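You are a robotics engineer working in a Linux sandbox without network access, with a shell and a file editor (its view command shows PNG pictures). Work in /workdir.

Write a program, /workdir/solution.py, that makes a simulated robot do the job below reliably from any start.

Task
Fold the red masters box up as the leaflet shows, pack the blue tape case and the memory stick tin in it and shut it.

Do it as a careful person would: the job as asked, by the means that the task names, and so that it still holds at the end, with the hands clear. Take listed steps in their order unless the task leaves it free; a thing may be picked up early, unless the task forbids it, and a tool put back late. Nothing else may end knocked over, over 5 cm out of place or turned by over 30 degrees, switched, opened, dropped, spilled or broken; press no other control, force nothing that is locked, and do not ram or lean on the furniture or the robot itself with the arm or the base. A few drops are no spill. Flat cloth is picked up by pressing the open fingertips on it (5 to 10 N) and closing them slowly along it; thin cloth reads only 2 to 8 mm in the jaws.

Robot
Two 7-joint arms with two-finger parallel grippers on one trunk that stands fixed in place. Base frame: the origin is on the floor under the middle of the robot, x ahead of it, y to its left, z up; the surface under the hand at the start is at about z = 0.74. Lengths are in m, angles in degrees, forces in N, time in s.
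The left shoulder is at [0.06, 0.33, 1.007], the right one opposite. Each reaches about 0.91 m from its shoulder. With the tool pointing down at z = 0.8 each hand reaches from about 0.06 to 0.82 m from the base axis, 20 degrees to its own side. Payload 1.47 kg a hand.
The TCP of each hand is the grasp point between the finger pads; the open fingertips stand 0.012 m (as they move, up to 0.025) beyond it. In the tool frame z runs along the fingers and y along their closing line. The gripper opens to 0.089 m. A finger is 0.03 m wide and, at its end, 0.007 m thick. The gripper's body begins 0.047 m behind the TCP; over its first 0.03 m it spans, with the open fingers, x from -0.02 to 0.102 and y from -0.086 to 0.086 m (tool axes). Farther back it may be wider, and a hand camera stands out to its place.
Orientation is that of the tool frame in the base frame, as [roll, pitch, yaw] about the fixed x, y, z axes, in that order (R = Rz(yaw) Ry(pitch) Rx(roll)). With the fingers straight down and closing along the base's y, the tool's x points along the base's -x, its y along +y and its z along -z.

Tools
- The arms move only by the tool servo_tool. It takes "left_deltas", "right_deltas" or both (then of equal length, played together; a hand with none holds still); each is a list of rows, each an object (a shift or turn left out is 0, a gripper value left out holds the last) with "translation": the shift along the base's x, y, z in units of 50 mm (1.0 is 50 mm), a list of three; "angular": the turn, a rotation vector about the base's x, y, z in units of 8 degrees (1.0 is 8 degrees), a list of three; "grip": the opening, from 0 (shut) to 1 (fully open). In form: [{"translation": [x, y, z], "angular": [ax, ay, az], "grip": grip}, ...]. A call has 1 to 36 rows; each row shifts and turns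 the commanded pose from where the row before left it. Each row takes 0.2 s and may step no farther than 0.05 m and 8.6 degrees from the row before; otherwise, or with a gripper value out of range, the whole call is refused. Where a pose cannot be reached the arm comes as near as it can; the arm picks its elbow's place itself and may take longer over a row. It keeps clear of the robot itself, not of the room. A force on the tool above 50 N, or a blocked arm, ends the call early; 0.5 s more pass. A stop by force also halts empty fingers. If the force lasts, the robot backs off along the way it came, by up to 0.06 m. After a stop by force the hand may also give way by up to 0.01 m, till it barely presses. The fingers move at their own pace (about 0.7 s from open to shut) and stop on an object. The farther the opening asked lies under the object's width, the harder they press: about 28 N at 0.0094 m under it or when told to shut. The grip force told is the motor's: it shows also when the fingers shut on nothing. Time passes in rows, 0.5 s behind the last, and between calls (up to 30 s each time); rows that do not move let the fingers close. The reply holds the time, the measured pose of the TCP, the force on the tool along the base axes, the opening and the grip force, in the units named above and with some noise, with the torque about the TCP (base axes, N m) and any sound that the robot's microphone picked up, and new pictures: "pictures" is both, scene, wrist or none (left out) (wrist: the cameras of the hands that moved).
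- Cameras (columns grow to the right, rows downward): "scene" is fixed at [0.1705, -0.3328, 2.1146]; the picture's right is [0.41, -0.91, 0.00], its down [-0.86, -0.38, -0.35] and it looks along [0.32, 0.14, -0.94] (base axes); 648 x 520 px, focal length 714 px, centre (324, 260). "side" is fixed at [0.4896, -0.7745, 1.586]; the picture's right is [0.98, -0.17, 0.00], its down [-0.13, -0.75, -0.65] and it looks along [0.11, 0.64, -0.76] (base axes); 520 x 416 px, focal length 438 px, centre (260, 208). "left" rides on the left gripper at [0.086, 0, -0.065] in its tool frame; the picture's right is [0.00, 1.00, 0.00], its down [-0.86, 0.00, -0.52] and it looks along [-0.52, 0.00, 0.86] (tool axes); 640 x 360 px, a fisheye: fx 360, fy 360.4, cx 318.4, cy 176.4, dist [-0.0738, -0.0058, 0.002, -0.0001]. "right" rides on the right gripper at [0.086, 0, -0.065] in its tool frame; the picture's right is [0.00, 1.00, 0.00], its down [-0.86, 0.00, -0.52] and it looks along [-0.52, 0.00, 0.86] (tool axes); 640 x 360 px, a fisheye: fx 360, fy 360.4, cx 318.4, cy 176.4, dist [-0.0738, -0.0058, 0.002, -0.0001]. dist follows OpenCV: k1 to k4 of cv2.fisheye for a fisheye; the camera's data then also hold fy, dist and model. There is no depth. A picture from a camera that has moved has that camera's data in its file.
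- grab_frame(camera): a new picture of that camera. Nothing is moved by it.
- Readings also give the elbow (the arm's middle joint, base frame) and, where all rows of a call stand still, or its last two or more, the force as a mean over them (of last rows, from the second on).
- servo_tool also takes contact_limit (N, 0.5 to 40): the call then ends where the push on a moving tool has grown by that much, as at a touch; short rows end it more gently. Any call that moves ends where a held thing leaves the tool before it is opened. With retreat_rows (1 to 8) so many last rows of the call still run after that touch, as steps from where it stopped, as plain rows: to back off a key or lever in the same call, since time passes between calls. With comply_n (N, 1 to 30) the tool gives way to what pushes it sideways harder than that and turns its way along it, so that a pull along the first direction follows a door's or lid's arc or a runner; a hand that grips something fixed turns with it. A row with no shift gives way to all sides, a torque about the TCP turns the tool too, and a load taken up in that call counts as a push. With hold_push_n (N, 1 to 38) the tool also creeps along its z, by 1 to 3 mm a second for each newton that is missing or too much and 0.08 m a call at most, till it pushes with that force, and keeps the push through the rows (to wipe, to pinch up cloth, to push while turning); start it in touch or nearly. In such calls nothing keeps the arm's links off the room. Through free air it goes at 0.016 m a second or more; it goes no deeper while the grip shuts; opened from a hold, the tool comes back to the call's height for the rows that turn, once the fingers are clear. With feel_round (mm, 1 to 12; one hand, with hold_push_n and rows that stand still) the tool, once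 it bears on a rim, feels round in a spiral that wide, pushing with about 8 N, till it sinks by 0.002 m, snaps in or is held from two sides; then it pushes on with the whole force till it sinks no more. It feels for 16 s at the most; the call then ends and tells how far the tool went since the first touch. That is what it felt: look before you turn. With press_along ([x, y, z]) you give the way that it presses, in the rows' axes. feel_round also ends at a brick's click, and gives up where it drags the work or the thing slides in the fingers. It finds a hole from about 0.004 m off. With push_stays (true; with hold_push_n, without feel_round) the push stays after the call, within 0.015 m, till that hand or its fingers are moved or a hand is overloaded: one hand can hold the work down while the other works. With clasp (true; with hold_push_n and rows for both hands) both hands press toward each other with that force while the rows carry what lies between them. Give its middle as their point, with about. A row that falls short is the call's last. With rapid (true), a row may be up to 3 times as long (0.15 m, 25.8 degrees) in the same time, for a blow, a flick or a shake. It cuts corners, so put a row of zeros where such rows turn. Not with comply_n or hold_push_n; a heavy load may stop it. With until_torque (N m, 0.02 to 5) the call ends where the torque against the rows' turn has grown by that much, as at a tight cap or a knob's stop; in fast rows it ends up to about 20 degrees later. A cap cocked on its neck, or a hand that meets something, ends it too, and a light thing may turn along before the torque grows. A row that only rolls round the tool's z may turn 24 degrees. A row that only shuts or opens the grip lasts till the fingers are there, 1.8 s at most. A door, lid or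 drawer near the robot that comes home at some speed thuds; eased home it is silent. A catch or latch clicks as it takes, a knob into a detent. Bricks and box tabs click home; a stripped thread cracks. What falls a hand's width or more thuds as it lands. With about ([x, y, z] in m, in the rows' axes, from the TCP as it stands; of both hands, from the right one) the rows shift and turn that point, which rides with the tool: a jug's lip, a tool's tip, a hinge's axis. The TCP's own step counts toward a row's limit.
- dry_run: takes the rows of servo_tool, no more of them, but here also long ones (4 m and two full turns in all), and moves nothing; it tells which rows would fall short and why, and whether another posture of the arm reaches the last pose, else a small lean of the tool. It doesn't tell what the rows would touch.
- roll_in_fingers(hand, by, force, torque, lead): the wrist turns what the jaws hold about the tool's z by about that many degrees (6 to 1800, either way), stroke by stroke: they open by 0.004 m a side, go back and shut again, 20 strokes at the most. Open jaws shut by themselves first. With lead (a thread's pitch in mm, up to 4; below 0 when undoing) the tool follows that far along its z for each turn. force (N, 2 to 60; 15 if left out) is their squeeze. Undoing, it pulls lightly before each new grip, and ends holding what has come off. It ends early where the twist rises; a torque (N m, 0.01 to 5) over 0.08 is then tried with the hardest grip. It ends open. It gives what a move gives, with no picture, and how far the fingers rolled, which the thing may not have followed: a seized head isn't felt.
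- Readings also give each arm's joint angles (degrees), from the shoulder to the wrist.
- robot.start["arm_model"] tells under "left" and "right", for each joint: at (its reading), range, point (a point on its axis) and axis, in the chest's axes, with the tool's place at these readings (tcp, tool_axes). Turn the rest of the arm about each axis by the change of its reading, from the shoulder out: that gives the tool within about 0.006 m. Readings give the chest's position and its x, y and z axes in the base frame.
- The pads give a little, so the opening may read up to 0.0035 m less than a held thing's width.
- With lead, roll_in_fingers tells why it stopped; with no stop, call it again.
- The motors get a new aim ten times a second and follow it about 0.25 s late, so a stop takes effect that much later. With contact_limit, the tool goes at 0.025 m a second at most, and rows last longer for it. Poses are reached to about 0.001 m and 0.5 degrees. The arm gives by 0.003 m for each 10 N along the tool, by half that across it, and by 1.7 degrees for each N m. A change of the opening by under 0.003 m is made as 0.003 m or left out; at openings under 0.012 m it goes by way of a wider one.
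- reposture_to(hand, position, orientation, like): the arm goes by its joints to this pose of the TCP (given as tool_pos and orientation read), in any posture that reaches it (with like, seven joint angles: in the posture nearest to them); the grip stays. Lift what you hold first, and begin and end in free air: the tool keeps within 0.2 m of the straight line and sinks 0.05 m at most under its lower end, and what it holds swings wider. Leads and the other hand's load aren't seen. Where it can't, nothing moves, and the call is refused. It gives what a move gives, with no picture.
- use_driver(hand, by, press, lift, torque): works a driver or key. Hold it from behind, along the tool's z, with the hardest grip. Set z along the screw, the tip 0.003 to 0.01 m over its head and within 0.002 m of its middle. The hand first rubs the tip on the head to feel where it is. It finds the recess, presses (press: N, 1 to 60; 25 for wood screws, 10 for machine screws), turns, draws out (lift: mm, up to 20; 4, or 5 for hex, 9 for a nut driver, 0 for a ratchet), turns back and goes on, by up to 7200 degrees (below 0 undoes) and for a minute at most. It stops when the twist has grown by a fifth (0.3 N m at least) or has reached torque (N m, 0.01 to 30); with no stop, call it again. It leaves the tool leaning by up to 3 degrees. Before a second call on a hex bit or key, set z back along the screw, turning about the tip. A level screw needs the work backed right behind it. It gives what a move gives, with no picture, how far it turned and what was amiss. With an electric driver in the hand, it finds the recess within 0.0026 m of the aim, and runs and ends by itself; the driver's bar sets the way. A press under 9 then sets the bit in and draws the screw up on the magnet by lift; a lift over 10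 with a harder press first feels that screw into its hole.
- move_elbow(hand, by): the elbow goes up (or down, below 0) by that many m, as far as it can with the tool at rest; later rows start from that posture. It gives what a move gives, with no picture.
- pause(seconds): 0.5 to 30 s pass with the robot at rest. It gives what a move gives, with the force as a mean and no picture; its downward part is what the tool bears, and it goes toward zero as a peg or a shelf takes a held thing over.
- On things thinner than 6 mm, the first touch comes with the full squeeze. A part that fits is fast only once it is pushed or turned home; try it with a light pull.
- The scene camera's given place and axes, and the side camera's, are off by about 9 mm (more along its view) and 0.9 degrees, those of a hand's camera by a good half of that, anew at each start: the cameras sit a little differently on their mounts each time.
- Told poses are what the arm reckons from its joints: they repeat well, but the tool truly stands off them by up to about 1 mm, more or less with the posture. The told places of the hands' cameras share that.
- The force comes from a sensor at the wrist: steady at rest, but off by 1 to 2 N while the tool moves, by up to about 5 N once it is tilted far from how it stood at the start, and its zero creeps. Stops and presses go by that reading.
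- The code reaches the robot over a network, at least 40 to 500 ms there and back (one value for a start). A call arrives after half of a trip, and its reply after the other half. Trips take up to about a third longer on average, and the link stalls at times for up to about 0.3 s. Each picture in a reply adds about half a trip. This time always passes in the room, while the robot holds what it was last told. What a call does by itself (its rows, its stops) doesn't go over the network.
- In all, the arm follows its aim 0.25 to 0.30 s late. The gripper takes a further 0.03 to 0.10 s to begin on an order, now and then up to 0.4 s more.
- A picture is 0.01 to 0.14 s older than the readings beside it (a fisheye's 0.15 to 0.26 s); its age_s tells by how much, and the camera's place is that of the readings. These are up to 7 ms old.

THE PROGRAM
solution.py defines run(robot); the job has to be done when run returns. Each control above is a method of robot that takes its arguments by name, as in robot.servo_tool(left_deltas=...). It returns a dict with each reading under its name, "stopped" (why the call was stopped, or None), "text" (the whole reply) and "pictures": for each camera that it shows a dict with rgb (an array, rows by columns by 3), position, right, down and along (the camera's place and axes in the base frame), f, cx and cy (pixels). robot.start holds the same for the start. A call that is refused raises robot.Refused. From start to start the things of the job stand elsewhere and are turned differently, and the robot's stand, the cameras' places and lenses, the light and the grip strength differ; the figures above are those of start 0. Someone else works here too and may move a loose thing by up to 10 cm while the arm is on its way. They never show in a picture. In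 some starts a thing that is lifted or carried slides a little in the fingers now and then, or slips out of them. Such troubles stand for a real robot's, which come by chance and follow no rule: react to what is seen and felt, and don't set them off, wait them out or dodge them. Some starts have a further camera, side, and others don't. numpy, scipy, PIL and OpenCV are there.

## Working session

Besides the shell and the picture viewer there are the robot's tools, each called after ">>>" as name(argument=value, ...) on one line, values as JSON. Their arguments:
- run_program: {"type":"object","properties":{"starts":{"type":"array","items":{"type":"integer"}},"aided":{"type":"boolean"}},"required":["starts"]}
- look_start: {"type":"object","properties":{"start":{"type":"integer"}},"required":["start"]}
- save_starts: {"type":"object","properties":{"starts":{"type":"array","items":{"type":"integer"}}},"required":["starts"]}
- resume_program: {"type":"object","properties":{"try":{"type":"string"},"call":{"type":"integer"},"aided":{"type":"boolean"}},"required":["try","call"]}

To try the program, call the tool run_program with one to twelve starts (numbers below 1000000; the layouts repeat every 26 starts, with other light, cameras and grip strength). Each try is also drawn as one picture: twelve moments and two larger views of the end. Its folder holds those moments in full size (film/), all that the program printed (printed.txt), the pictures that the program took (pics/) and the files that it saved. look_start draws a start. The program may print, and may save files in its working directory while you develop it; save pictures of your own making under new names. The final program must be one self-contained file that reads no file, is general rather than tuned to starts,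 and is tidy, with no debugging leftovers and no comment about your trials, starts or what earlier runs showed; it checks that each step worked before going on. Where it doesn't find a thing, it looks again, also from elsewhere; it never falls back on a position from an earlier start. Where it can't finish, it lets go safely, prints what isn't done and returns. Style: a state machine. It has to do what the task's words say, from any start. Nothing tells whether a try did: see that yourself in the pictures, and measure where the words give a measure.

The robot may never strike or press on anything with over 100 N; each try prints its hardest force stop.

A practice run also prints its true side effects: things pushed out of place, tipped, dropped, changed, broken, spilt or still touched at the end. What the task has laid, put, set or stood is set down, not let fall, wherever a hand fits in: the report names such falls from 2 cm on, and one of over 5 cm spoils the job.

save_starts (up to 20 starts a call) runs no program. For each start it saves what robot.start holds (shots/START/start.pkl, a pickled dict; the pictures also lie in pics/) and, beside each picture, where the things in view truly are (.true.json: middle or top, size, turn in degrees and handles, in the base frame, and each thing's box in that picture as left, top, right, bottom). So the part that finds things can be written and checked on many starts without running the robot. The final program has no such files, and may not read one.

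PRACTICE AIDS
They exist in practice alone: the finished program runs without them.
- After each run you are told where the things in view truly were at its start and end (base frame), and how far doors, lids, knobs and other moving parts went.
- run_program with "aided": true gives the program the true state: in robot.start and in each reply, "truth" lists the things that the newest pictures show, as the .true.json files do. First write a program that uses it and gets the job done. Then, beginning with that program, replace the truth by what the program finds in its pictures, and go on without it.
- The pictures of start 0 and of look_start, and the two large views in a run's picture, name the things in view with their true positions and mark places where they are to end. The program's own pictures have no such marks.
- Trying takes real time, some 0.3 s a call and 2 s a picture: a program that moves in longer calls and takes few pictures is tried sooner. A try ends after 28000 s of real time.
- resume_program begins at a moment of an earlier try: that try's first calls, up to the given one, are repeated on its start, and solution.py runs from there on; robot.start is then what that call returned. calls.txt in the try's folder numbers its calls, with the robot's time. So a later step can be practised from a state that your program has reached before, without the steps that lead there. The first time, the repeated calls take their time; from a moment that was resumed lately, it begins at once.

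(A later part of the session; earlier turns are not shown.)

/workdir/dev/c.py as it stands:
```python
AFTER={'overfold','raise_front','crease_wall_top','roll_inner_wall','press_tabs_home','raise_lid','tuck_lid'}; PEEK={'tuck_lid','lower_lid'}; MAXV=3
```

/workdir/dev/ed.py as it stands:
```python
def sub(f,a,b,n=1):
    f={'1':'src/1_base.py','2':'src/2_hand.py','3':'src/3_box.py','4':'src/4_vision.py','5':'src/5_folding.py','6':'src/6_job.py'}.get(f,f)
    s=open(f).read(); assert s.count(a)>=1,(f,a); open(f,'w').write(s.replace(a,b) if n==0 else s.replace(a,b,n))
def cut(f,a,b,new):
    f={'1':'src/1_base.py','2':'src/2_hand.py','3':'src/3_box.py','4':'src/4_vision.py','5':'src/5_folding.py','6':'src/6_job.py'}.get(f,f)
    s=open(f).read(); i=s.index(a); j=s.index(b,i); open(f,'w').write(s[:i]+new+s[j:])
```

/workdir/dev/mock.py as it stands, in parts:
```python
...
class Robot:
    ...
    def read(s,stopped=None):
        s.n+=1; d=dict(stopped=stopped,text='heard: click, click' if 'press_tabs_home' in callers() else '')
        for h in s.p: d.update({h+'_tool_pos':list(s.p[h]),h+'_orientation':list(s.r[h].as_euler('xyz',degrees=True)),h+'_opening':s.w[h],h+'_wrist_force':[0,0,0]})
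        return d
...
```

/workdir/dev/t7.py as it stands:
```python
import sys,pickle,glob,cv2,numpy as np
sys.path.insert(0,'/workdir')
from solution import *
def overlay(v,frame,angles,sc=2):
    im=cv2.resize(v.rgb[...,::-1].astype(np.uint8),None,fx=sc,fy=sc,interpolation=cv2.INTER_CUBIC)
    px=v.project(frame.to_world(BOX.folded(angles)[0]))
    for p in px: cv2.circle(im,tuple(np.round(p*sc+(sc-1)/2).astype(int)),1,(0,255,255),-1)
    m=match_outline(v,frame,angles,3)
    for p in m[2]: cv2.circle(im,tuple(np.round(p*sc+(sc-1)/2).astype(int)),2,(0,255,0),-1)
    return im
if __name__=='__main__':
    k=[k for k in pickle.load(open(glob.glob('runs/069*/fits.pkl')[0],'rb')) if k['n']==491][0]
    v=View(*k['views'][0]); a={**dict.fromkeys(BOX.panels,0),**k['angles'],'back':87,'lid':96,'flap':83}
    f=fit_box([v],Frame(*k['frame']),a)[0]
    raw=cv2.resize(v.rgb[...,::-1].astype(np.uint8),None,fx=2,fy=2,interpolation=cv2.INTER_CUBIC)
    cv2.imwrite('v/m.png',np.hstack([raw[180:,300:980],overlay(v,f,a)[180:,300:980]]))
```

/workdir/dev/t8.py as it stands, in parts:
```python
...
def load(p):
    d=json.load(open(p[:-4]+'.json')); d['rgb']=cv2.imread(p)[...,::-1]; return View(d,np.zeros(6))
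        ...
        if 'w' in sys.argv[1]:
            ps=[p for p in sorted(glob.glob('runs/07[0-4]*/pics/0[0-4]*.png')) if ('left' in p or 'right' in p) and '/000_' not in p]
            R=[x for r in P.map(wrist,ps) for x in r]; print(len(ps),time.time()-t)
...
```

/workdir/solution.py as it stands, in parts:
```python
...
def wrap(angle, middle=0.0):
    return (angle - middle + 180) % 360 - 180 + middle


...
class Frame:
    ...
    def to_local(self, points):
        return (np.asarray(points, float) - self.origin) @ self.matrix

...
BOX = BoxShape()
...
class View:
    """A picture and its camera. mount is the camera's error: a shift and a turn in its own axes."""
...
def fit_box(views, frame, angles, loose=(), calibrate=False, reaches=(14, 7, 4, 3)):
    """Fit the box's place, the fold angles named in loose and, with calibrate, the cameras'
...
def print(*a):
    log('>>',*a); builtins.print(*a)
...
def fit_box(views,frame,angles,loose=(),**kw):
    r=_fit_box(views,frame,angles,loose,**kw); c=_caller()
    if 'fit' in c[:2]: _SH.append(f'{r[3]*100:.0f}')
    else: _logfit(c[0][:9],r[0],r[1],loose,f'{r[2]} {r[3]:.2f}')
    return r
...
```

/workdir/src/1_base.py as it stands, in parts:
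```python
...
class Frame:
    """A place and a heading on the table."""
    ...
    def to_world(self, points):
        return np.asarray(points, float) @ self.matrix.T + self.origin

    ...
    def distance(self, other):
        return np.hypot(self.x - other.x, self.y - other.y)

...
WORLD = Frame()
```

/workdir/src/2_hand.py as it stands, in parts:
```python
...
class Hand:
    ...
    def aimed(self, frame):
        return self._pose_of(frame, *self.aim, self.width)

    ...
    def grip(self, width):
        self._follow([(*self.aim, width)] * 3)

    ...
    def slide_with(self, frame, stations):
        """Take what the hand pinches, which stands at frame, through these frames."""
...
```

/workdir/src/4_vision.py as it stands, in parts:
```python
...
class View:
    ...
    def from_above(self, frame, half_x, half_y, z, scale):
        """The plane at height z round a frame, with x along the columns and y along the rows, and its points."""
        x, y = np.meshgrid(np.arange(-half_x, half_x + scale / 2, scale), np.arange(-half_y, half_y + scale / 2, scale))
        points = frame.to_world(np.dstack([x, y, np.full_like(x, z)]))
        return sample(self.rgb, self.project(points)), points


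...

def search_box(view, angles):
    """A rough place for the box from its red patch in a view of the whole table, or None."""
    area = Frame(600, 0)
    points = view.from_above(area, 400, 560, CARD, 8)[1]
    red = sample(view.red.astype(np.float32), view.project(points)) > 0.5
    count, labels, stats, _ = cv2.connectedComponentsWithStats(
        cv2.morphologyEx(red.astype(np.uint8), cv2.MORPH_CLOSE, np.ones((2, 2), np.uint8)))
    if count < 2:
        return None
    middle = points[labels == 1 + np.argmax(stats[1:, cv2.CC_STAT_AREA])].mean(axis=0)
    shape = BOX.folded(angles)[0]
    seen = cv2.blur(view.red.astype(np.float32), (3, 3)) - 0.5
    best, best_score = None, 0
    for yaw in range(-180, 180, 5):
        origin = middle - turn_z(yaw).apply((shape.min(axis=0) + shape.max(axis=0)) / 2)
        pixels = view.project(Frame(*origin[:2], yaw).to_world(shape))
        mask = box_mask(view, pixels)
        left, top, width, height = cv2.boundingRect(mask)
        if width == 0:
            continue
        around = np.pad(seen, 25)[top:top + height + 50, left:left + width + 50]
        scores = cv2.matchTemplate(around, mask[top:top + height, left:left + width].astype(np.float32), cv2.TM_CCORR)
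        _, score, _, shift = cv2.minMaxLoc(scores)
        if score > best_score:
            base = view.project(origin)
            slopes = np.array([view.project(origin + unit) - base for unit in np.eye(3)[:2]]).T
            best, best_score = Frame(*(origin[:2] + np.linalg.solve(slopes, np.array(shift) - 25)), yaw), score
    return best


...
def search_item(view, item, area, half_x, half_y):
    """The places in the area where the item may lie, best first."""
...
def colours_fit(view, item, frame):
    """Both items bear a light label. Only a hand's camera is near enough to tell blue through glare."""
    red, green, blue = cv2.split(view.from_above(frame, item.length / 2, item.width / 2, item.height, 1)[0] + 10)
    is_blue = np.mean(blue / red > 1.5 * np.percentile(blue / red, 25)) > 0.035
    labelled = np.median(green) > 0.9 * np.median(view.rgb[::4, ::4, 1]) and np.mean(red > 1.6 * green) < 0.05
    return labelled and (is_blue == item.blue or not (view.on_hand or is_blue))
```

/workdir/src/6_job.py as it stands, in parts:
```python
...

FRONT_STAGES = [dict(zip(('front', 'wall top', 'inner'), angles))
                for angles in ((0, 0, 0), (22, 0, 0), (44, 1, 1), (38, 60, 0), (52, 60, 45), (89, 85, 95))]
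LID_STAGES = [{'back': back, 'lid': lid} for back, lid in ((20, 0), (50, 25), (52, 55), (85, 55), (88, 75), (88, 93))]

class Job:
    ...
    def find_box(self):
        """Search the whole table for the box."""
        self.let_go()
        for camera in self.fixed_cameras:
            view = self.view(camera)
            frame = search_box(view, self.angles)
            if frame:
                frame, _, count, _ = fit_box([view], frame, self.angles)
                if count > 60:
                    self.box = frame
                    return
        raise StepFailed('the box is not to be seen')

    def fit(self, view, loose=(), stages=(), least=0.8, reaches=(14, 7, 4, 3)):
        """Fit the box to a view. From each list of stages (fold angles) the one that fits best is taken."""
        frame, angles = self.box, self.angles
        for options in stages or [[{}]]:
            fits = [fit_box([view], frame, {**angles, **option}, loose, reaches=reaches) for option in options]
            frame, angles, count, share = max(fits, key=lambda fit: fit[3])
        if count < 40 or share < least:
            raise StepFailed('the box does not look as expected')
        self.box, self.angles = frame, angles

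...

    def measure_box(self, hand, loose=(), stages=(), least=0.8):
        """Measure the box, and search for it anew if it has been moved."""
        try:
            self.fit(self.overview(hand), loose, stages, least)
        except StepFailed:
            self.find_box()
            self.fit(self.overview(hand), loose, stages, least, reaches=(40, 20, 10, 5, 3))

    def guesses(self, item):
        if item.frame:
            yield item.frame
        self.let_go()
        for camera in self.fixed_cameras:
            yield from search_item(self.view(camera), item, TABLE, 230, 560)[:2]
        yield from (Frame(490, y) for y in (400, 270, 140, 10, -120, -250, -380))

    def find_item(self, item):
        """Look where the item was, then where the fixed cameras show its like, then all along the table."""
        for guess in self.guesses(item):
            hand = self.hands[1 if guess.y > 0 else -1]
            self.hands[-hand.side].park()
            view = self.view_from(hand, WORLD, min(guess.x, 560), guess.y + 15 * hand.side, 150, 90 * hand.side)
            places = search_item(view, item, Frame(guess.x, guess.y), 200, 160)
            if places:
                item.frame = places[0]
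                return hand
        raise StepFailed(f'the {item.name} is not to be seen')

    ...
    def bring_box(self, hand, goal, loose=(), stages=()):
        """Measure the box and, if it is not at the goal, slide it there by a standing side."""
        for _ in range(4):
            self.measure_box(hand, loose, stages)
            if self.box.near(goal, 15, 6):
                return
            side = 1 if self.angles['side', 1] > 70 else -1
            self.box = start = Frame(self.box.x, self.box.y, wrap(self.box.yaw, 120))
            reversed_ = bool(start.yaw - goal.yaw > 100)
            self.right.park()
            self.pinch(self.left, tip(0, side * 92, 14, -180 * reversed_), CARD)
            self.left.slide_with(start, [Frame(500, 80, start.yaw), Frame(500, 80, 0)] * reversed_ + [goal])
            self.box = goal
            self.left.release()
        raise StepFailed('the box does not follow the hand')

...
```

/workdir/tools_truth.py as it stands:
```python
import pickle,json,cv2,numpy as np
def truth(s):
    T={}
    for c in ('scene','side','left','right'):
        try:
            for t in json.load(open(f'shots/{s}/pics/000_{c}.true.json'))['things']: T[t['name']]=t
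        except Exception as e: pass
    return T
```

```bash
cd /workdir; ./B; python3 dev/mock.py 10 | tail -6 | cut -c1-900; cat dev/mock.py
```

```text
pack_tape 399; pack_tape: the tape case is not to be seen
pack_tape 433; pack_tape: the tape case is not to be seen
pack_tape 467; pack_tape: the tape case is not to be seen
pack_tape 501; pack_tape: the tape case is not to be seen
Not done: pack tape, pack tin, shut lid
{'box': (510, -29, 450), 'tape': (474, -20, -90), 'tin': (541, -360, -83)}
# kinematic stand-in to catch code errors: python3 dev/mock.py START [trouble...]
import sys,pickle,importlib.util,numpy as np,cv2
from scipy.spatial.transform import Rotation as R
sys.path.insert(0,'/workdir'); import solution as S
from tools_truth import truth
n=int(sys.argv[1]); TROUBLE=set(sys.argv[2:]); T=truth(n); st=pickle.load(open(f'/workdir/shots/{n}/start.pkl','rb'))
fr=lambda t,o=0:S.Frame(t['centre'][0]*1000,t['centre'][1]*1000,t['yaw']+o)
W=dict(box=fr(T['red masters box'],90),tape=fr(T['blue tape case']),tin=fr(T['memory stick tin'])); A={}
SIZE=dict(tape=(80,57,16),tin=(94,44,17))
def callers():
    f=sys._getframe(1); o={}
    while f: o.setdefault(f.f_code.co_name,f); f=f.f_back
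    return o
class Robot:
    class Refused(Exception): pass
    def __init__(s):
        s.start=st; s.n=0
        s.p={h:np.array(st[h+'_tool_pos']) for h in('left','right')}; s.r={h:R.from_euler('xyz',st[h+'_orientation'],degrees=True) for h in s.p}; s.w={h:.0888 for h in s.p}; s.held={}
    def read(s,stopped=None):
        s.n+=1; d=dict(stopped=stopped,text='heard: click, click' if 'press_tabs_home' in callers() else '')
        for h in s.p: d.update({h+'_tool_pos':list(s.p[h]),h+'_orientation':list(s.r[h].as_euler('xyz',degrees=True)),h+'_opening':s.w[h],h+'_wrist_force':[0,0,0]})
        return d
    def frame(s,h):
        x=s.r[h].apply([1,0,0]); return S.Frame(*s.p[h][:2]*1000,np.degrees(np.arctan2(x[1],x[0])))
    def servo_tool(s,left_deltas=None,right_deltas=None,**k):
        h='left' if left_deltas else 'right'; rows=left_deltas or right_deltas; assert len(rows)<=36; c=callers()
        for r in rows:
            assert np.linalg.norm(r['translation'])<=1.0001 and np.linalg.norm(r.get('angular',0))<=1.075
            s.p[h]=s.p[h]+np.array(r['translation'])*.05; s.r[h]=R.from_rotvec(np.radians(np.array(r.get('angular',[0,0,0]))*8))*s.r[h]
            if 'grip' in r: s.w[h]=r['grip']*.0889; s.held.pop(h,None)
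            d=np.linalg.norm(s.p[h][:2]-s.r[h].apply([0,0,.17])[:2]-[.06,.33 if h=='left' else -.33])
            if d>.70 and not s.__dict__.get('far')==s.n: s.far=s.n; print('   far',h,round(d,3),list(c)[2:8])
        F=s.frame(h)
        if 'take' in c:
            name='box' if 'pinch' in c else min(SIZE,key=lambda i:W[i].distance(F))
            s.w[h]=c['take'].f_locals['thickness']/1000; s.held[h]=(name,F.to_local(W[name].origin),W[name].yaw-F.yaw)
        elif h in s.held and 'crease_back_wall' not in c:
            name,o,y=s.held[h]; W[name]=S.Frame(*F.to_world(o)[:2],F.yaw+y)
            if 'slip' in TROUBLE and 'pack' in c and len(rows)>8:
                TROUBLE.discard('slip'); W[name]=S.Frame(*W['box'].to_world([200,-160,0])[:2],10); s.held.pop(h); s.w[h]-=.006
                return s.read('stopped in row 5: a held thing left the tool')
        return s.read()
    def pause(s,seconds): return s.read()
    def reposture_to(s,hand,position,orientation,like):
        s.p[hand]=np.array(position); s.r[hand]=R.from_euler('xyz',orientation,degrees=True); return s.read()
    def grab_frame(s,camera):
        p=dict(st['pictures'][camera])
        if camera in s.p:
            r=s.r[camera]; p.update(position=s.p[camera]+r.apply([.086,0,-.065]),right=r.apply([0,1,0]),down=r.apply([-.856,0,-.517]),along=r.apply([-.517,0,.856]))
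        v=S.View(p,np.zeros(6)); im=np.full(v.rgb.shape,130,np.uint8); poly=lambda q,c:cv2.fillPoly(im,[np.round(v.project(q)*8).astype(np.int32)],c,cv2.LINE_AA,3)
        pts,_,faces=S.BOX.folded(A)
        for rows in S.BOX.rows.values():
            for o in(-1.2,1.2): poly(W['box'].to_world(pts[rows]+faces[rows]*o),(180,45,45))
        for i,(l,w,z) in SIZE.items():
            q=lambda l,w:W[i].to_world([(l/2,w/2,z),(l/2,-w/2,z),(-l/2,-w/2,z),(-l/2,w/2,z)])
            if A.get('lid',0)<80: poly(q(l,w),(30,60,170) if i=='tape' else (60,60,60)); poly(q(l-12,w-12),(235,235,235))
        p['rgb']=im; return dict(s.read(),pictures={camera:p})
def force(self,frame):
    c=callers(); f=sys._getframe(1); L=f.f_locals
    if 'free' not in L: return np.zeros(3)
    return np.array([*L['out']*15,5.]) if 'lift_edge' in c else np.array([-8.,0,0])
S.Hand.force=force
def after(name,effect):
    f=getattr(S,name)
    def g(*a):
        f(*a)
        if name in TROUBLE: TROUBLE.discard(name); return
        effect(*a)
    setattr(S,name,g)
def panel(hinge,out): return 'flap' if out[0] else ('wing' if hinge[0] else 'side',int(out[1]))
def over(h,b,hinge,out,l,az,top):
    k=panel(hinge,out); A[k]=dict(s=87,w=90,f=73)[k[0][0]]
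    if k[0]=='side': A.update({('ear',k[1],e):-14 for e in(1,-1)})
after('lift_edge',lambda h,b,hinge,out,*a:A.update({panel(hinge,out):27})); after('overfold',over)
after('fold_ear',lambda h,b,s,e:A.update({('ear',s,e):82})); after('raise_front',lambda *a:A.update(front=44))
after('crease_wall_top',lambda *a:A.update({'front':52,'wall top':56})); after('roll_inner_wall',lambda *a:A.update({'front':89,'wall top':82,'inner':97}))
after('crease_back_wall',lambda *a:A.update(back=21)); after('raise_lid',lambda *a:A.update(back=52,lid=30)); after('tuck_lid',lambda *a:A.update(back=88,lid=93))
after('flatten_lid',lambda *a:A.update(floor=A['back']))
for name in S.STATES:
    def g(self,f=getattr(S.Job,name),name=name):
        print(name[-9:],self.robot.n,end='; ',flush=True); A['floor']=0
        if 'v' in TROUBLE: print({k:round(v) for k,v in self.angles.items() if k in ('flap','back') or k[0]=='wing'})
        if 'move_'+name in TROUBLE: TROUBLE.discard('move_'+name); b=W['box']; W['box']=S.Frame(b.x+40,b.y+70,b.yaw+10)
        return f(self)
    setattr(S.Job,name,g)
S.run(Robot()); print({k:(round(f.x),round(f.y),round(f.yaw)) for k,f in W.items()})
```

```bash
cd /workdir; python3 - <<'E'
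import sys; sys.path.insert(0,'dev')
from ed import *
sub('4',"view.from_above(frame, item.length / 2, item.width / 2, item.height, 1)[0] + 10)","view.from_above(frame, item.length / 2 - 3, item.width / 2 - 3, item.height, 1)[0] + 10)")
E
./B; python3 dev/mock.py 10 | tail -2 | cut -c1-100;  sed -i "s/runs\/07\[0-4\]\*\/pics\/0\[0-4\]\*/runs\/07[1-4]*\/pics\/0[2-5]*/" dev/t8.py; timeout 500 python3 dev/t8.py w | cut -c1-100
```

```text
survey 0; tape_away 22; tape_away 34; _tin_away 36; irst_side 41; irst_side 66; ight_side 73; left_s
{'box': (510, -29, 450), 'tape': (474, -20, -90), 'tin': (550, -21, -90)}
69 79.83843493461609
blue 24 [0.15, 0.16, 0.2, 0.21, 0.22, 0.3] [0.45, 0.47, 0.47]
('?071_start1/pics/024_left.png 468,126', 0.24)
('?071_start1/pics/027_left.png 473,130', 0.17)
('?071_start1/pics/036_left.png 498,131', 0.2)
('?071_start10/pics/033_left.png 496,116', 0.39)
('?071_start10/pics/036_left.png 495,112', 0.48)
('?071_start10/pics/048_left.png 529,436', 0.47)
('?071_start2/pics/035_left.png 516,75', 0.17)
('?071_start24/pics/024_left.png 467,271', 0.28)
('?071_start4/pics/033_left.png 523,152', 0.37)
('?071_start4/pics/036_left.png 524,157', 0.47)
('?071_start4/pics/036_left.png 554,125', 0.17)
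('?071_start4/pics/036_left.png 526,119', 0.16)
('?071_start4/pics/048_left.png 511,438', 0.41)
('?072_start13/pics/023_left.png 426,353', 0.21)
('?074_start13/pics/023_left.png 426,353', 0.19)
('?074_start13/pics/037_left.png 339,340', 0.37)
('?074_start13/pics/043_left.png 336,339', 0.35)
('?074_start13/pics/057_left.png 344,342', 0.31)
('?074_start13/pics/059_left.png 349,334', 0.28)
memo 11 [0.25, 0.28, 0.28, 0.3, 0.33, 0.38] [0.47, 0.47, 0.55]
('?071_start10/pics/054_right.png 551,-354', 0.25)
('?072_start13/pics/055_right.png 506,-91', 0.24)
('?074_start13/pics/057_left.png 336,328', 0.2)
```

```bash
cd /workdir; python3 - <<'E'
import sys; sys.path.insert(0,'dev')
from ed import *
sub('6',"""        for guess in self.guesses(item):
""","""        other = (self.tin if item is self.tape else self.tape).frame
        for guess in self.guesses(item):
""")
sub('6',"""            places = search_item(view, item, Frame(guess.x, guess.y), 200, 160)
            if places:
                item.frame = places[0]
                return hand
""","""            for place in search_item(view, item, Frame(guess.x, guess.y), 200, 160):
                if other is None or place.distance(other) > 40:
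                    item.frame = place
                    return hand
""")
E
./B; python3 dev/mock.py 13 | tail -2 | cut -c500-; ./B dev/dbg.py dev/c.py
```

```text
(no output)
```

>>> run_program(starts=[10,13], aided=true)

```text
start 10: the program ran to its end; ended at 827 s after 317 calls; force stops 0; side effects: none; picture: runs/076_start10/film.png
truly, at the start (base frame, m): red masters box middle [0.633, -0.098, 0.741], turned 114.0 degrees; blue tape case middle [0.489, 0.121, 0.748], turned -85.0 degrees; red masters box inside top [0.631, -0.098, 0.743], turned 114.0 degrees; memory stick tin middle [0.541, -0.359, 0.748], turned -83.0 degrees; red masters box left lid wing middle [0.512, -0.264, 0.741], turned to 0.0 degrees (shut 90.0, open 0.0); red masters box lid middle [0.472, -0.171, 0.741], turned to 0.0 degrees (shut 90.0, open 0.0); red masters box lid flap middle [0.399, -0.204, 0.741], turned to 0.0 degrees (shut 90.0, open 0.0); red masters box left back ear middle [0.597, -0.235, 0.741], turned to 0.0 degrees (shut 90.0, open 0.0); red masters box back wall middle [0.55, -0.135, 0.741], turned to 0.0 degrees (shut 90.0, open 0.0); red masters box right back ear middle [0.505, -0.035, 0.741], turned to 0.0 degrees (shut 90.0, open 0.0); red masters box left side middle [0.679, -0.198, 0.741], turned to 0.0 degrees (shut 90.0, open 0.0); red masters box right lid wing middle [0.428, -0.08, 0.741], turned to 0.0 degrees (shut 90.0, open 0.0); red masters box right side middle [0.587, 0.003, 0.741], turned to 0.0 degrees (shut 90.0, open 0.0); red masters box right front ear middle [0.671, 0.041, 0.741], turned to 0.0 degrees (shut 90.0, open 0.0); red masters box left front ear middle [0.762, -0.16, 0.741], turned to 0.0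 degrees (shut 90.0, open 0.0); red masters box front wall middle [0.715, -0.06, 0.741], turned to -0.0 degrees (shut 90.0, open 0.0)
truly, at the end (base frame, m): red masters box middle [0.509, -0.025, 0.741], turned -1.0 degrees; blue tape case middle [0.516, 0.442, 0.748], turned -179.0 degrees; red masters box inside top [0.509, -0.023, 0.743], turned -1.0 degrees; memory stick tin middle [0.541, -0.359, 0.748], turned -83.0 degrees; red masters box lid flap middle [0.511, 0.221, 0.805], turned to 0.0 degrees (shut 90.0, open 0.0); red masters box left lid wing middle [0.409, 0.148, 0.778], turned to 0.4 degrees (shut 90.0, open 0.0); red masters box lid middle [0.51, 0.145, 0.777], turned to 2.2 degrees (shut 90.0, open 0.0); red masters box left front ear middle [0.44, -0.093, 0.761], turned to 89.4 degrees (shut 90.0, open 0.0)
truly, parts that move: red masters box left lid wing turns from 90 (shut) to 0 (open) degrees: 0 at the start, 0 to 0.4 on the way, 0.4 at the end; red masters box lid turns from 90 (shut) to 0 (open) degrees: 0 at the start, 0 to 8.2 on the way, 2.2 at the end; red masters box lid flap turns from 90 (shut) to 0 (open) degrees: 0 at the start, 0 to 0 on the way, 0 at the end; red masters box left back ear turns from 90 (shut) to 0 (open) degrees: 0 at the start, -26.3 to 142.9 on the way, 79.2 at the end; red masters box back wall turns from 90 (shut) to 0 (open) degrees: 0 at the start, -0.2 to 47.9 on the way, 18.3 at the end; red masters box right back ear turns from 90 (shut) to 0 (open) degrees: 0 at the start, -24 to 144 on the way, 79.8 at the end; red masters box left side turns from 90 (shut) to 0 (open) degrees: 0 at the start, 0 to 145.3 on the way, 88.7 at the end; red masters box right lid wing turns from 90 (shut) to 0 (open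) degrees: 0 at the start, 0 to 0.1 on the way, 0 at the end
clear_tape_away: the left hand does not hold its load
fold_back_wall: the box does not look as expected
fold_back_wall: the box does not look as expected

start 13: the program ran to its end; ended at 1005 s after 412 calls; force stops 0; side effects: none; picture: runs/076_start13/film.png
truly, at the start (base frame, m): red masters box middle [0.518, 0.163, 0.741], turned -70.0 degrees; blue tape case middle [0.427, 0.361, 0.748], turned -92.0 degrees; red masters box inside top [0.519, 0.164, 0.743], turned -70.0 degrees; memory stick tin middle [0.498, -0.091, 0.748], turned -7.0 degrees; red masters box left front ear middle [0.394, 0.235, 0.741], turned to 0.0 degrees (shut 90.0, open 0.0); red masters box right front ear middle [0.47, 0.028, 0.741], turned to 0.0 degrees (shut 90.0, open 0.0); red masters box left side middle [0.48, 0.267, 0.741], turned to 0.0 degrees (shut 90.0, open 0.0); red masters box front wall middle [0.433, 0.132, 0.741], turned to -0.0 degrees (shut 90.0, open 0.0); red masters box wall top middle [0.412, 0.124, 0.741], turned to 0.0 degrees (shut 90.0, open 0.0); red masters box inner wall middle [0.391, 0.117, 0.741], turned to 0.0 degrees (shut 90.0, open 0.0); red masters box left back ear middle [0.564, 0.298, 0.741], turned to 0.0 degrees (shut 90.0, open 0.0); red masters box right side middle [0.556, 0.059, 0.741], turned to 0.0 degrees (shut 90.0, open 0.0); red masters box back wall middle [0.603, 0.195, 0.741], turned to 0.0 degrees (shut 90.0, open 0.0); red masters box left lid wing middle [0.651, 0.32, 0.741], turned to 0.0 degrees (shut 90.0, open 0.0); red masters box right back ear middle [0.64, 0.091, 0.741], turned to 0.0 degrees (shut 90.0, open 0.0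)
truly, at the end (base frame, m): red masters box middle [0.514, -0.024, 0.741], turned 0.0 degrees; blue tape case middle [0.516, 0.439, 0.748], turned 180.0 degrees; red masters box inside top [0.514, -0.023, 0.743], turned 0.0 degrees; memory stick tin middle [0.5, -0.324, 0.748], turned -90.0 degrees; red masters box lid flap middle [0.513, 0.208, 0.814], turned to 72.0 degrees (shut 90.0, open 0.0); red masters box left lid wing middle [0.426, 0.143, 0.79], turned to 90.4 degrees (shut 90.0, open 0.0); red masters box lid middle [0.513, 0.146, 0.776], turned to 2.4 degrees (shut 90.0, open 0.0); red masters box left front ear middle [0.446, -0.093, 0.761], turned to 89.5 degrees (shut 90.0, open 0.0)
truly, parts that move: red masters box left front ear turns from 90 (shut) to 0 (open) degrees: 0 at the start, -28.6 to 141.4 on the way, 89.5 at the end; red masters box right front ear turns from 90 (shut) to 0 (open) degrees: 0 at the start, -27.9 to 143.3 on the way, 89.5 at the end; red masters box left side turns from 90 (shut) to 0 (open) degrees: 0 at the start, 0 to 146.5 on the way, 88.8 at the end; red masters box front wall turns from 90 (shut) to 0 (open) degrees: -0 at the start, -0 to 91.7 on the way, 89.2 at the end; red masters box wall top turns from 90 (shut) to 0 (open) degrees: 0 at the start, 0 to 100 on the way, 88.6 at the end; red masters box inner wall turns from 90 (shut) to 0 (open) degrees: 0 at the start, -0.7 to 108.1 on the way, 90.3 at the end; red masters box left back ear turns from 90 (shut) to 0 (open) degrees: 0 at the start, -28.5 to 144 on the way, 79.7 at the end; red masters box right side turns from 90 (shut) to 0 (open) degrees: 0 at the start, 0 to 146.1 on the way, 88.8 at the end
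fold_first_side: the edge slipped off the pad
fold_wings_and_flap: the box does not look as expected
fold_wings_and_flap: the box does not look as expected
```

```bash
cd /workdir; cut -c1-150 runs/076_start10/log.txt | grep -vE "^  fit (hold_bo|survey|find_box)" | head -70; cut -c1-170 runs/076_start13/log.txt | sed -n '/^\[fold_back_wall\]/,$p'
```

```text
[survey] call 0 t=0
[clear_tape_away] call 22 t=62
  item tape case 25 490,123,95 true [489. 121.   8.] -85 tilt 0
>> clear_tape_away: the left hand does not hold its load
[clear_tape_away1] call 35 t=88
  item tape case 37 507,258,54 true [506. 261.   8.] -127 tilt 0
[clear_tape_away2] call 46 t=107
  item tape case 48 518,440,-1 true [516. 442.   8.] -179 tilt 0
[clear_tin_away] call 48 t=112
  item tin 53 543,-360,97 true [ 541. -359.    8.] -83 tilt 0
[fold_first_side] call 53 t=122
  fit measure 56 err [-0.7  2. ] 0.4 100/100/89/92 RS~1 | 
  after overfold 85 RS=85 RF=-10 RB=-10
[fold_first_side1] call 85 t=205
  fit measure 93 err [-1.5  2.3] 0.4 70/71/77/94 RS~85 | 
[fold_right_side] call 93 t=223
[fold_left_side] call 93 t=223
  fit measure 95 err [-1.5  2.4] 0.4 94/95/84/86 LS~-0 | 
  fit measure 111 err [ 1.4 -2.1] 0.4 94/90/90/86 LS~1 | 
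  after overfold 141 LS=86 LF=-11 LB=-11
[fold_left_side1] call 141 t=356
  fit measure 149 err [ 0.8 -2.4] -0.4 68/69/75/91 LS~86 | 
[fold_right_ears] call 149 t=374
  fit measure 155 err [-0.1 -2.4] -0.4 92/94/94/91 RS~85 | 
  fit fold_ea 158 err [-0.3 -2. ] -0.5 87/85/87/84 RS~85 | 
[fold_right_ears1] call 175 t=454
  fit measure 183 err [ 0.  -2.8] 0.4 88/96/95/96 RS~86 | RF=81 RB=80
  fit fold_ea 186 err [-0.4 -2.2] 0.4 82/88/83/88 RS~85 | 
[fold_left_ears] call 186 t=482
  fit measure 191 err [ 0.8 -2.1] 0.4 95/93/95/93 LS~86 | 
  fit fold_ea 194 err [ 1.1 -1. ] 0.3 94/91/94/92 LS~86 | 
[fold_left_ears1] call 211 t=555
  fit measure 219 err [ 0.7 -2.7] -0.4 88/95/95/95 LS~86 | LF=80 LB=79
  fit fold_ea 222 err [ 1.  -1.2] -0.5 86/92/89/92 LS~85 | 
[fold_front] call 222 t=582
  fit measure 227 err [-0.6 -3.1] -0.4 98/92/83/73/76/73 FW~0 WT~0 IW~0 | 
  fit measure 234 err [-5.6  0.1] 0.2 94/90/82/71/74/70 FW~0 WT~0 IW~0 | 
  after raise_front 250 LS=82 RS=82 FW=44 WT=1 IW=1
  fit fold_fr 252 err [-1.1 -2.7] 0.0 49/50/94 FW~44 WT~1 IW~1 | 
  after crease_wall_top 262 LS=80 RS=81 FW=31 WT=57
  after roll_inner_wall 272 LS=88 RS=88 LF=90 RF=90 FW=89 WT=81 IW=98
   ! 273 heard: click, click
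  after press_tabs_home 276 WT=88 IW=92
[fold_front1] call 276 t=731
  fit measure 283 err [-3.1 -5.7] 0.0 68/68/64/55/60/76 FW~44 WT~1 IW~1 | 
  fit measure 288 err [-5.1 -2.4] 0.7 74/74/71/36/39/81 FW~89 WT~85 IW~95 | 
[fold_back_wall] call 288 t=761
  fit measure 292 err [-0.8 -0.6] -0.5 86/86 BW~-0 | 
[fold_back_wall1] call 298 t=791
  fit measure 300 err [-0.8  1.4] 0.5 80/79 BW~-0 | BW=18 LID=2
  fit measure 305 err [10.9 15.5] 0.5 76/77 BW~-0 | 
>> fold_back_wall: the box does not look as expected
[fold_back_wall2] call 307 t=809
  fit measure 309 err [10.9 15.5] 0.5 78/77 BW~-0 | 
  fit measure 314 err [12.2 21.3] -1.8 77/77 BW~-0 | 
>> fold_back_wall: the box does not look as expected
[fold_back_wall3] call 316 t=827
END LS=89 RS=89 LF=89 RF=90 LB=79 RB=80 FW=89 WT=87 IW=92 BW=18 LID=2 LW=0 RW=0 FL=0
calls 317 t 827.0
[fold_back_wall] call 297 t=751
  fit measure 301 err [-0.  -1.8] 0.5 86/86 BW~-0 | 
[fold_back_wall1] call 307 t=780
  fit measure 309 err [ 0.2 -1.9] 1.1 83/83 BW~20 | WT=89 IW=90 BW=18 LID=4
[fold_wings_and_flap] call 309 t=784
  fit measure 311 err [ 0.2 -2. ] 1.1 83/77/72/70/83/77/71/71/83/83/83/83 BW~20 LW~0 RW~0 FL~0 | 
  fit fold_wi 313 err [-0.2 -3.1] 0.9 100/100/97/97/100/100/96/96/100/99/89/72 BW~21 LW~-2 RW~-2 FL~-2 | 
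  fit fold_wing 318 err [-5.1 -1.7] 0.7 210 0.97 floor~13 BW~14 | LID=2
  after overfold 340 LW=90
  after overfold 363 RW=94
  after overfold 388 FL=72
[fold_wings_and_flap1] call 393 t=952
  fit measure 395 err [-3.2  2.9] 0.9 50/51/52/67/67/67/69/74/74/76/76/76 BW~21 LW~-2 RW~-2 FL~-2 | 
  fit find_box 398 err [185.1  21.6] 179.0 83 0.23 | 
  fit measure 400 err [185.1  21.6] 179.0 21/21/24/16/41/41/42/46/44/48/50/49 BW~21 LW~-2 RW~-2 FL~-2 | 
>> fold_wings_and_flap: the box does not look as expected
[fold_wings_and_flap2] call 402 t=976
  fit measure 404 err [185.1  21.6] 179.0 10/11/11/7/14/14/15/18/19/19/19/19 BW~21 LW~-2 RW~-2 FL~-2 | 
  fit find_box 407 err [184.6  22.5] 179.9 94 0.26 | 
  fit measure 409 err [184.6  22.5] 179.9 25/33/25/15/41/39/42/48/45/44/47/44 BW~21 LW~-2 RW~-2 FL~-2 | 
>> fold_wings_and_flap: the box does not look as expected
[fold_wings_and_flap3] call 411 t=1005
END LS=89 RS=89 LF=90 RF=90 LB=80 RB=79 FW=89 WT=89 IW=90 BW=18 LID=2 LW=90 RW=94 FL=72
calls 412 t 1004.7
```

```bash
cd /workdir; cat > dev/t9.py <<'E'
import sys,pickle,glob,cv2,numpy as np
sys.path.insert(0,'/workdir')
from solution import *
from t7 import overlay
SHORT={'left side':('side',1),'right side':('side',-1),'left front ear':('ear',1,-1),'right front ear':('ear',-1,-1),'left back ear':('ear',1,1),'right back ear':('ear',-1,1),'front wall':'front','wall top':'wall top','inner wall':'inner','back wall':'back','lid':'lid','left lid wing':('wing',1),'right lid wing':('wing',-1),'lid flap':'flap'}
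def fits(run): return pickle.load(open(glob.glob(f'/workdir/runs/{run}*/fits.pkl')[0],'rb'))
def vw(k): return View({**k['lens'],'rgb':cv2.imdecode(k['lens']['rgb'],1)},k['mount'])
def true(k):
    T=k['truth']; b=T['red masters box']
    return Frame(b['centre'][0]*1000,b['centre'][1]*1000,wrap(b['yaw']+90)),{**dict.fromkeys(BOX.panels,0),**{v:T[n]['now'] for n,v in SHORT.items() if n in T}}
def show(L,sc=1.5,cols=2):
    ims=[]
    for run,n in L:
        k=[k for k in fits(run) if k['n']==n][0]; v=vw(k); F,a=true(k); f,_,c,s=fit_box([v],F,a); print(run,n,c,round(s,2),F.to_local(f.origin).round(1))
        ims.append(overlay(v,f,a,sc))
    while len(ims)%cols: ims.append(ims[0]*0)
    cv2.imwrite('/workdir/v/m.png',np.vstack([np.hstack(ims[i:i+cols]) for i in range(0,len(ims),cols)]))
if __name__=='__main__': show([(a.split(':')[0],int(a.split(':')[1])) for a in sys.argv[1:]],1.25)
E
./B; cd dev; python3 t9.py 076_start10:283 076_start10:300 076_start13:395 076_start13:311; cd ..; grep -E "^(2[6-9]|3[0-5]) " runs/076_start10/trace.txt | cut -c1-90
```

```text
076_start10 283 293 0.97 [-3.7  0.4  0. ]
076_start10 300 219 0.98 [-0.7 -2.1  0. ]
076_start13 395 209 0.96 [ 0.1 -0.4  0. ]
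076_start13 311 234 0.97 [ 0.2 -0.7  0. ]
26 71 servo L put_aside/pick L[489.9 122.6  68.2] F[ 0.6 -0.1 -0.1] w84.8 R[ 301.  -449.9 
28 74 servo L pick/lower L[489.8 120.5  69.7] F[ 0.2 -0.2  0.3] w84.8 R[ 301.  -449.9  244
29 76 servo L pick/lower L[490.2 119.9  23.9] F[ 0.  -0.2 -0. ] w84.8 R[ 301.  -449.9  244
30 78 servo L take/grip L[490.2 119.8  24.1] F[ 0.  -0.1  0.1] w57.2 R[ 301.  -449.9  244.
31 79 servo L put_aside/carry L[490.5 119.8  36. ] F[-0.2 -0.1 -0.4] w57.2 R[ 301.  -449.9
32 81 servo L put_aside/carry L[504.5 262.2  39.2] F[ 0.2 -0.4  0.4] w50.8 R[ 301.  -449.9
33 83 servo L release/grip L[504.8 261.7  38.9] F[ 0.2 -0.2  0.2] w65.2 R[ 301.  -449.9  2
34 85 servo L park/rise L[504.4 261.5 209.8] F[-0.5 -0.1  0.5] w65.2 R[ 301.  -449.9  244.
35 88 servo L let_go/park L[300.6 450.1 243.6] F[-0.2  0.2  0.1] w0.0 R[ 301.1 -449.7  244
```

View /workdir/v/m.png

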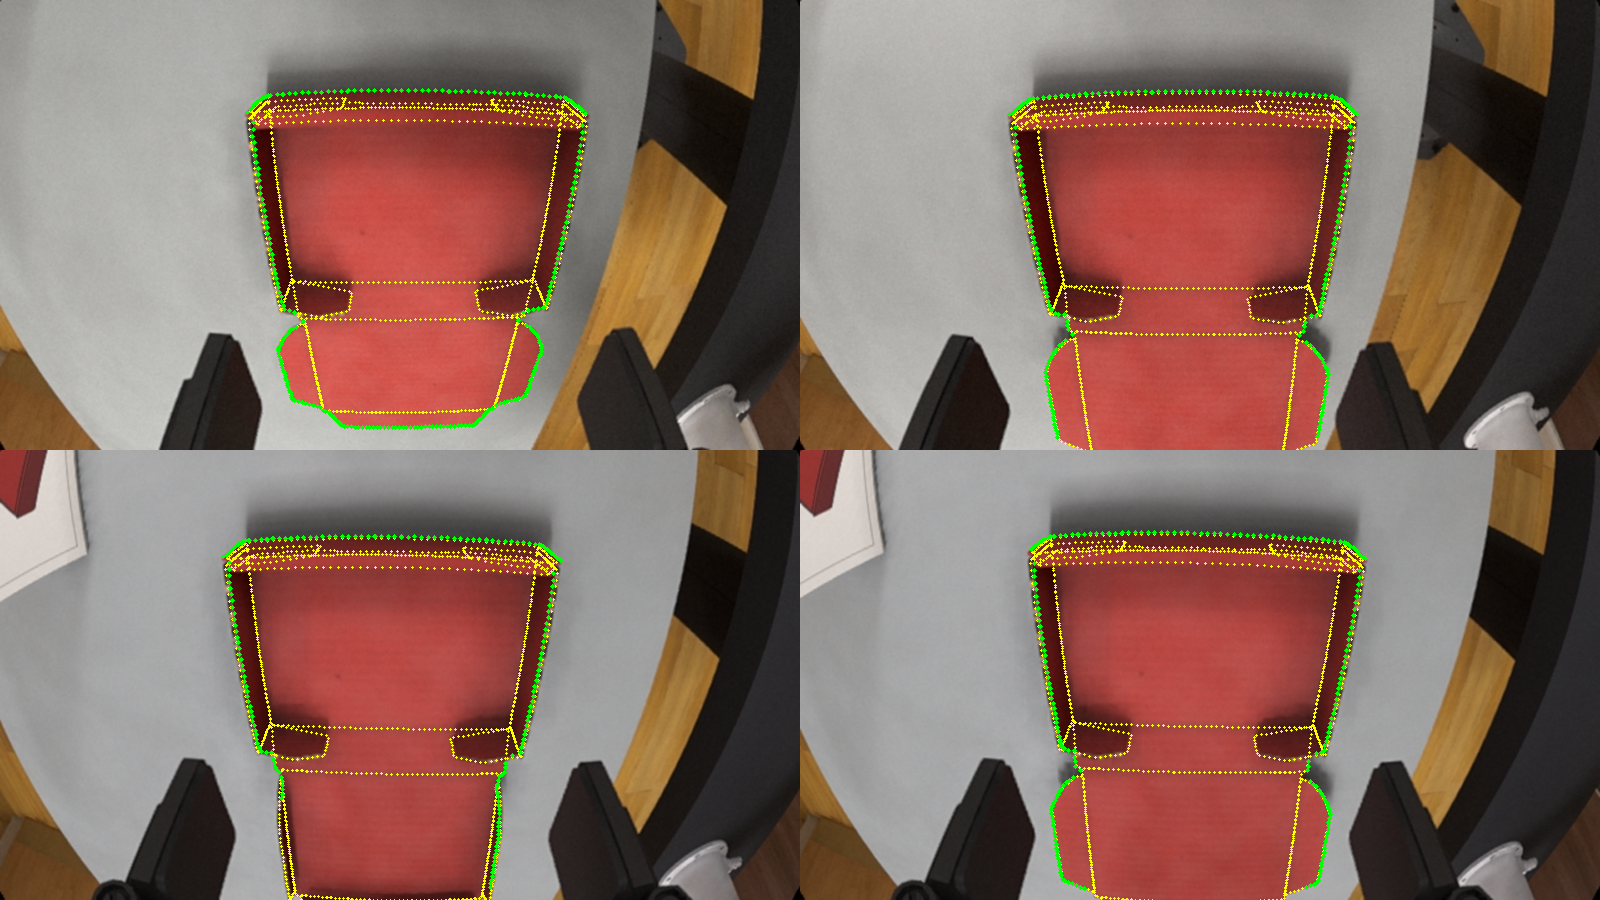

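```bash
cd /workdir; python3 - <<'E'
import sys; sys.path.insert(0,'dev')
from ed import *
cut('6',"FRONT_STAGES = [","LID_STAGES","""def front_stage(front, top, inner, sides):
    return {'front': front, 'wall top': top, 'inner': inner, ('side', 1): sides, ('side', -1): sides}


FRONT_STAGES = [front_stage(*angles) for angles in ((0, 0, 0, 85), (22, 0, 0, 85), (44, 1, 1, 82), (33, 57, 0, 81),
                                                    (52, 60, 45, 86), (89, 87, 92, 89))]
""")
sub('4',"def search_box(view, angles):\n    \"\"\"A rough place for the box from its red patch in a view of the whole table, or None.\"\"\"",
"def search_box(view, angles, yaws):\n    \"\"\"A rough place for the box, at one of these yaws, from its red patch in a view of the whole table, or None.\"\"\"")
sub('4',"for yaw in range(-180, 180, 5):","for yaw in yaws:")
sub('6',"""        for camera in self.fixed_cameras:
            view = self.view(camera)
            frame = search_box(view, self.angles)
""","""        yaws = self.box.yaw + np.arange(-70, 71, 5) if self.box else range(-180, 180, 5)
        for camera in self.fixed_cameras:
            view = self.view(camera)
            frame = search_box(view, self.angles, yaws)
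""")
sub('6',"""        self.find_box()
        middle, views""","""        self.box = None
        self.find_box()
        middle, views""")
sub('6',"""            self.left.slide_with(start, [Frame(500, 80, start.yaw), Frame(500, 80, 0)] * reversed_ + [goal])
            self.box = goal
""","""            grip = self.left.aimed(start)
            try:
                self.left.slide_with(start, [Frame(500, 80, start.yaw), Frame(500, 80, 0)] * reversed_ + [goal])
            finally:
                x, y, _, azimuth = self.left.aimed(WORLD)[:4]
                yaw = wrap(azimuth - grip[3])
                self.box = Frame(*Frame(x, y, yaw).to_world(-grip[:3])[:2], yaw)
""")
sub('6',"def fit(self, view, loose=(), stages=(), least=0.8,","def fit(self, view, loose=(), stages=(), least=0.7,")
sub('6',"def measure_box(self, hand, loose=(), stages=(), least=0.8)","def measure_box(self, hand, loose=(), stages=(), least=0.7)")
E
./B; python3 dev/mock.py 10 move_fold_back_wall | tail -2 | cut -c300-; python3 - <<'E'
for r in ('076_start13','076_start10'):
    S=eval(open(f'/workdir/runs/{r}/saved.txt').read())
    for k,v in S.items():
        if v['angles']['inner']>80: v['angles'].update({('side',1):89,('side',-1):89})
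    open(f'/workdir/runs/{r}/saved.txt','w').write(repr(S))
E
./R 076_start13 fold_wings_and_flap1
```

```text
076_start13 call 393 calls.txt has 412
```

>>> resume_program(try="076_start13", call=393, aided=true)

```text
start 13: the program ran to its end; ended at 1205 s after 115 calls; force stops 0; side effects: none; picture: runs/077_start13/film.png
truly, at the start (base frame, m): red masters box middle [0.518, 0.163, 0.741], turned -70.0 degrees; blue tape case middle [0.427, 0.361, 0.748], turned -92.0 degrees; red masters box inside top [0.519, 0.164, 0.743], turned -70.0 degrees; memory stick tin middle [0.498, -0.091, 0.748], turned -7.0 degrees; red masters box left front ear middle [0.394, 0.235, 0.741], turned to 0.0 degrees (shut 90.0, open 0.0); red masters box right front ear middle [0.47, 0.028, 0.741], turned to 0.0 degrees (shut 90.0, open 0.0); red masters box left side middle [0.48, 0.267, 0.741], turned to 0.0 degrees (shut 90.0, open 0.0); red masters box front wall middle [0.433, 0.132, 0.741], turned to -0.0 degrees (shut 90.0, open 0.0); red masters box wall top middle [0.412, 0.124, 0.741], turned to 0.0 degrees (shut 90.0, open 0.0); red masters box inner wall middle [0.391, 0.117, 0.741], turned to 0.0 degrees (shut 90.0, open 0.0); red masters box left back ear middle [0.564, 0.298, 0.741], turned to 0.0 degrees (shut 90.0, open 0.0); red masters box right side middle [0.556, 0.059, 0.741], turned to 0.0 degrees (shut 90.0, open 0.0); red masters box back wall middle [0.603, 0.195, 0.741], turned to 0.0 degrees (shut 90.0, open 0.0); red masters box left lid wing middle [0.651, 0.32, 0.741], turned to 0.0 degrees (shut 90.0, open 0.0); red masters box right back ear middle [0.64, 0.091, 0.741], turned to 0.0 degrees (shut 90.0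, open 0.0)
truly, at the end (base frame, m): red masters box middle [0.515, -0.024, 0.741], turned 0.0 degrees; blue tape case middle [0.516, 0.439, 0.748], turned 180.0 degrees; red masters box inside top [0.515, -0.022, 0.743], turned 0.0 degrees; memory stick tin middle [0.5, -0.324, 0.748], turned -90.0 degrees; red masters box lid flap middle [0.514, 0.209, 0.813], turned to 72.0 degrees (shut 90.0, open 0.0); red masters box left lid wing middle [0.427, 0.144, 0.789], turned to 90.5 degrees (shut 90.0, open 0.0); red masters box lid middle [0.514, 0.147, 0.775], turned to 2.6 degrees (shut 90.0, open 0.0); red masters box left front ear middle [0.446, -0.092, 0.761], turned to 89.4 degrees (shut 90.0, open 0.0)
truly, parts that move: red masters box left front ear turns from 90 (shut) to 0 (open) degrees: 0 at the start, -28.6 to 141.4 on the way, 89.4 at the end; red masters box right front ear turns from 90 (shut) to 0 (open) degrees: 0 at the start, -27.9 to 143.3 on the way, 89.5 at the end; red masters box left side turns from 90 (shut) to 0 (open) degrees: 0 at the start, 0 to 146.5 on the way, 88.8 at the end; red masters box front wall turns from 90 (shut) to 0 (open) degrees: -0 at the start, -0 to 91.7 on the way, 89.2 at the end; red masters box wall top turns from 90 (shut) to 0 (open) degrees: 0 at the start, 0 to 100 on the way, 88.6 at the end; red masters box inner wall turns from 90 (shut) to 0 (open) degrees: 0 at the start, -0.7 to 108.1 on the way, 90.3 at the end; red masters box left back ear turns from 90 (shut) to 0 (open) degrees: 0 at the start, -28.5 to 144 on the way, 79.7 at the end; red masters box right side turns from 90 (shut) to 0 (open) degrees: 0 at the start, 0 to 146.1 on the way, 88.8 at the end
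fold_wings_and_flap: the pad found no edge to push
pack_tape: the tape case does not lie still
pack_tape: the tape case does not lie still
pack_tape: the tape case does not lie still
```

```bash
cd /workdir; ./L 170
```

```text
/workdir/runs/077_start13
[fold_wings_and_flap] call 393 t=952
  fit measure 395 err [0.1 0.1] 0.9 70/72/73/82/83/82/83/92/92/94/94/94 BW~12 LW~85 RW~85 FL~85 | LS=89 RS=89 LF=90 RF=90 LB=80 RB=79 FW=89 WT=89 IW=90 BW=18 LID=2 LW=90 
  fit fold_wi 397 err [ 0.9 -2.3] 0.8 97/68/96/96/71/70/96/96/66/65/94/94 BW~19 LW~-55 RW~94 FL~75 | 
  fit fold_wing 402 err [-6.6 -1.6] 0.8 127 0.81 floor~21 BW~21 | 
>> fold_wings_and_flap: the pad found no edge to push
[fold_wings_and_flap1] call 419 t=1007
  fit measure 421 err [0.9 0. ] 0.8 81/81/84/97/82/81/82/93/91/93/92/93 BW~12 LW~85 RW~85 FL~27 | 
  fit fold_wi 423 err [-0.2 -2.1] 0.7 66/67/95/94/70/69/96/96/86/94/96/96 BW~19 LW~90 RW~94 FL~72 | 
[pack_tape] call 423 t=1014
  fit measure 425 err [ 1.  -0.2] 0.7 97 BW~18 | 
  item tape case 429 516,443,0 true [516. 439.   8.] 180 tilt 0
  item tape case 433 516,438,0 true [516. 439.   8.] 180 tilt 0
  item tape case 437 517,438,-2 true [516. 439.   8.] 180 tilt 0
  item tape case 441 517,438,-0 true [516. 439.   8.] 180 tilt 0
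  item tape case 445 517,439,0 true [516. 439.   8.] 180 tilt 0
  item tape case 449 515,438,1 true [516. 439.   8.] 180 tilt 0
>> pack_tape: the tape case does not lie still
[pack_tape1] call 451 t=1078
  fit measure 453 err [0.8 0. ] 0.7 97 BW~18 | 
  item tape case 457 517,438,-1 true [516. 439.   8.] 180 tilt 0
  item tape case 461 517,442,-0 true [516. 439.   8.] 180 tilt 0
  item tape case 465 517,438,0 true [516. 439.   8.] 180 tilt 0
  item tape case 469 517,438,-0 true [516. 439.   8.] 180 tilt 0
  item tape case 473 516,438,-0 true [516. 439.   8.] 180 tilt 0
  item tape case 477 517,438,-1 true [516. 439.   8.] 180 tilt 0
>> pack_tape: the tape case does not lie still
[pack_tape2] call 479 t=1142
  fit measure 481 err [0.8 0. ] 0.7 96 BW~19 | 
  item tape case 485 517,438,-0 true [516. 439.   8.] 180 tilt 0
  item tape case 489 517,438,-1 true [516. 439.   8.] 180 tilt 0
  item tape case 493 517,438,-1 true [516. 439.   8.] 180 tilt 0
  item tape case 497 516,438,-1 true [516. 439.   8.] 180 tilt 0
  item tape case 501 516,438,-0 true [516. 439.   8.] 180 tilt 0
  item tape case 505 517,438,-1 true [516. 439.   8.] 180 tilt 0
>> pack_tape: the tape case does not lie still
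[pack_tape3] call 507 t=1204
END LS=89 RS=89 LF=89 RF=90 LB=80 RB=79 FW=89 WT=89 IW=90 BW=17 LID=3 LW=90 RW=94 FL=72
calls 508 t 1204.5
```

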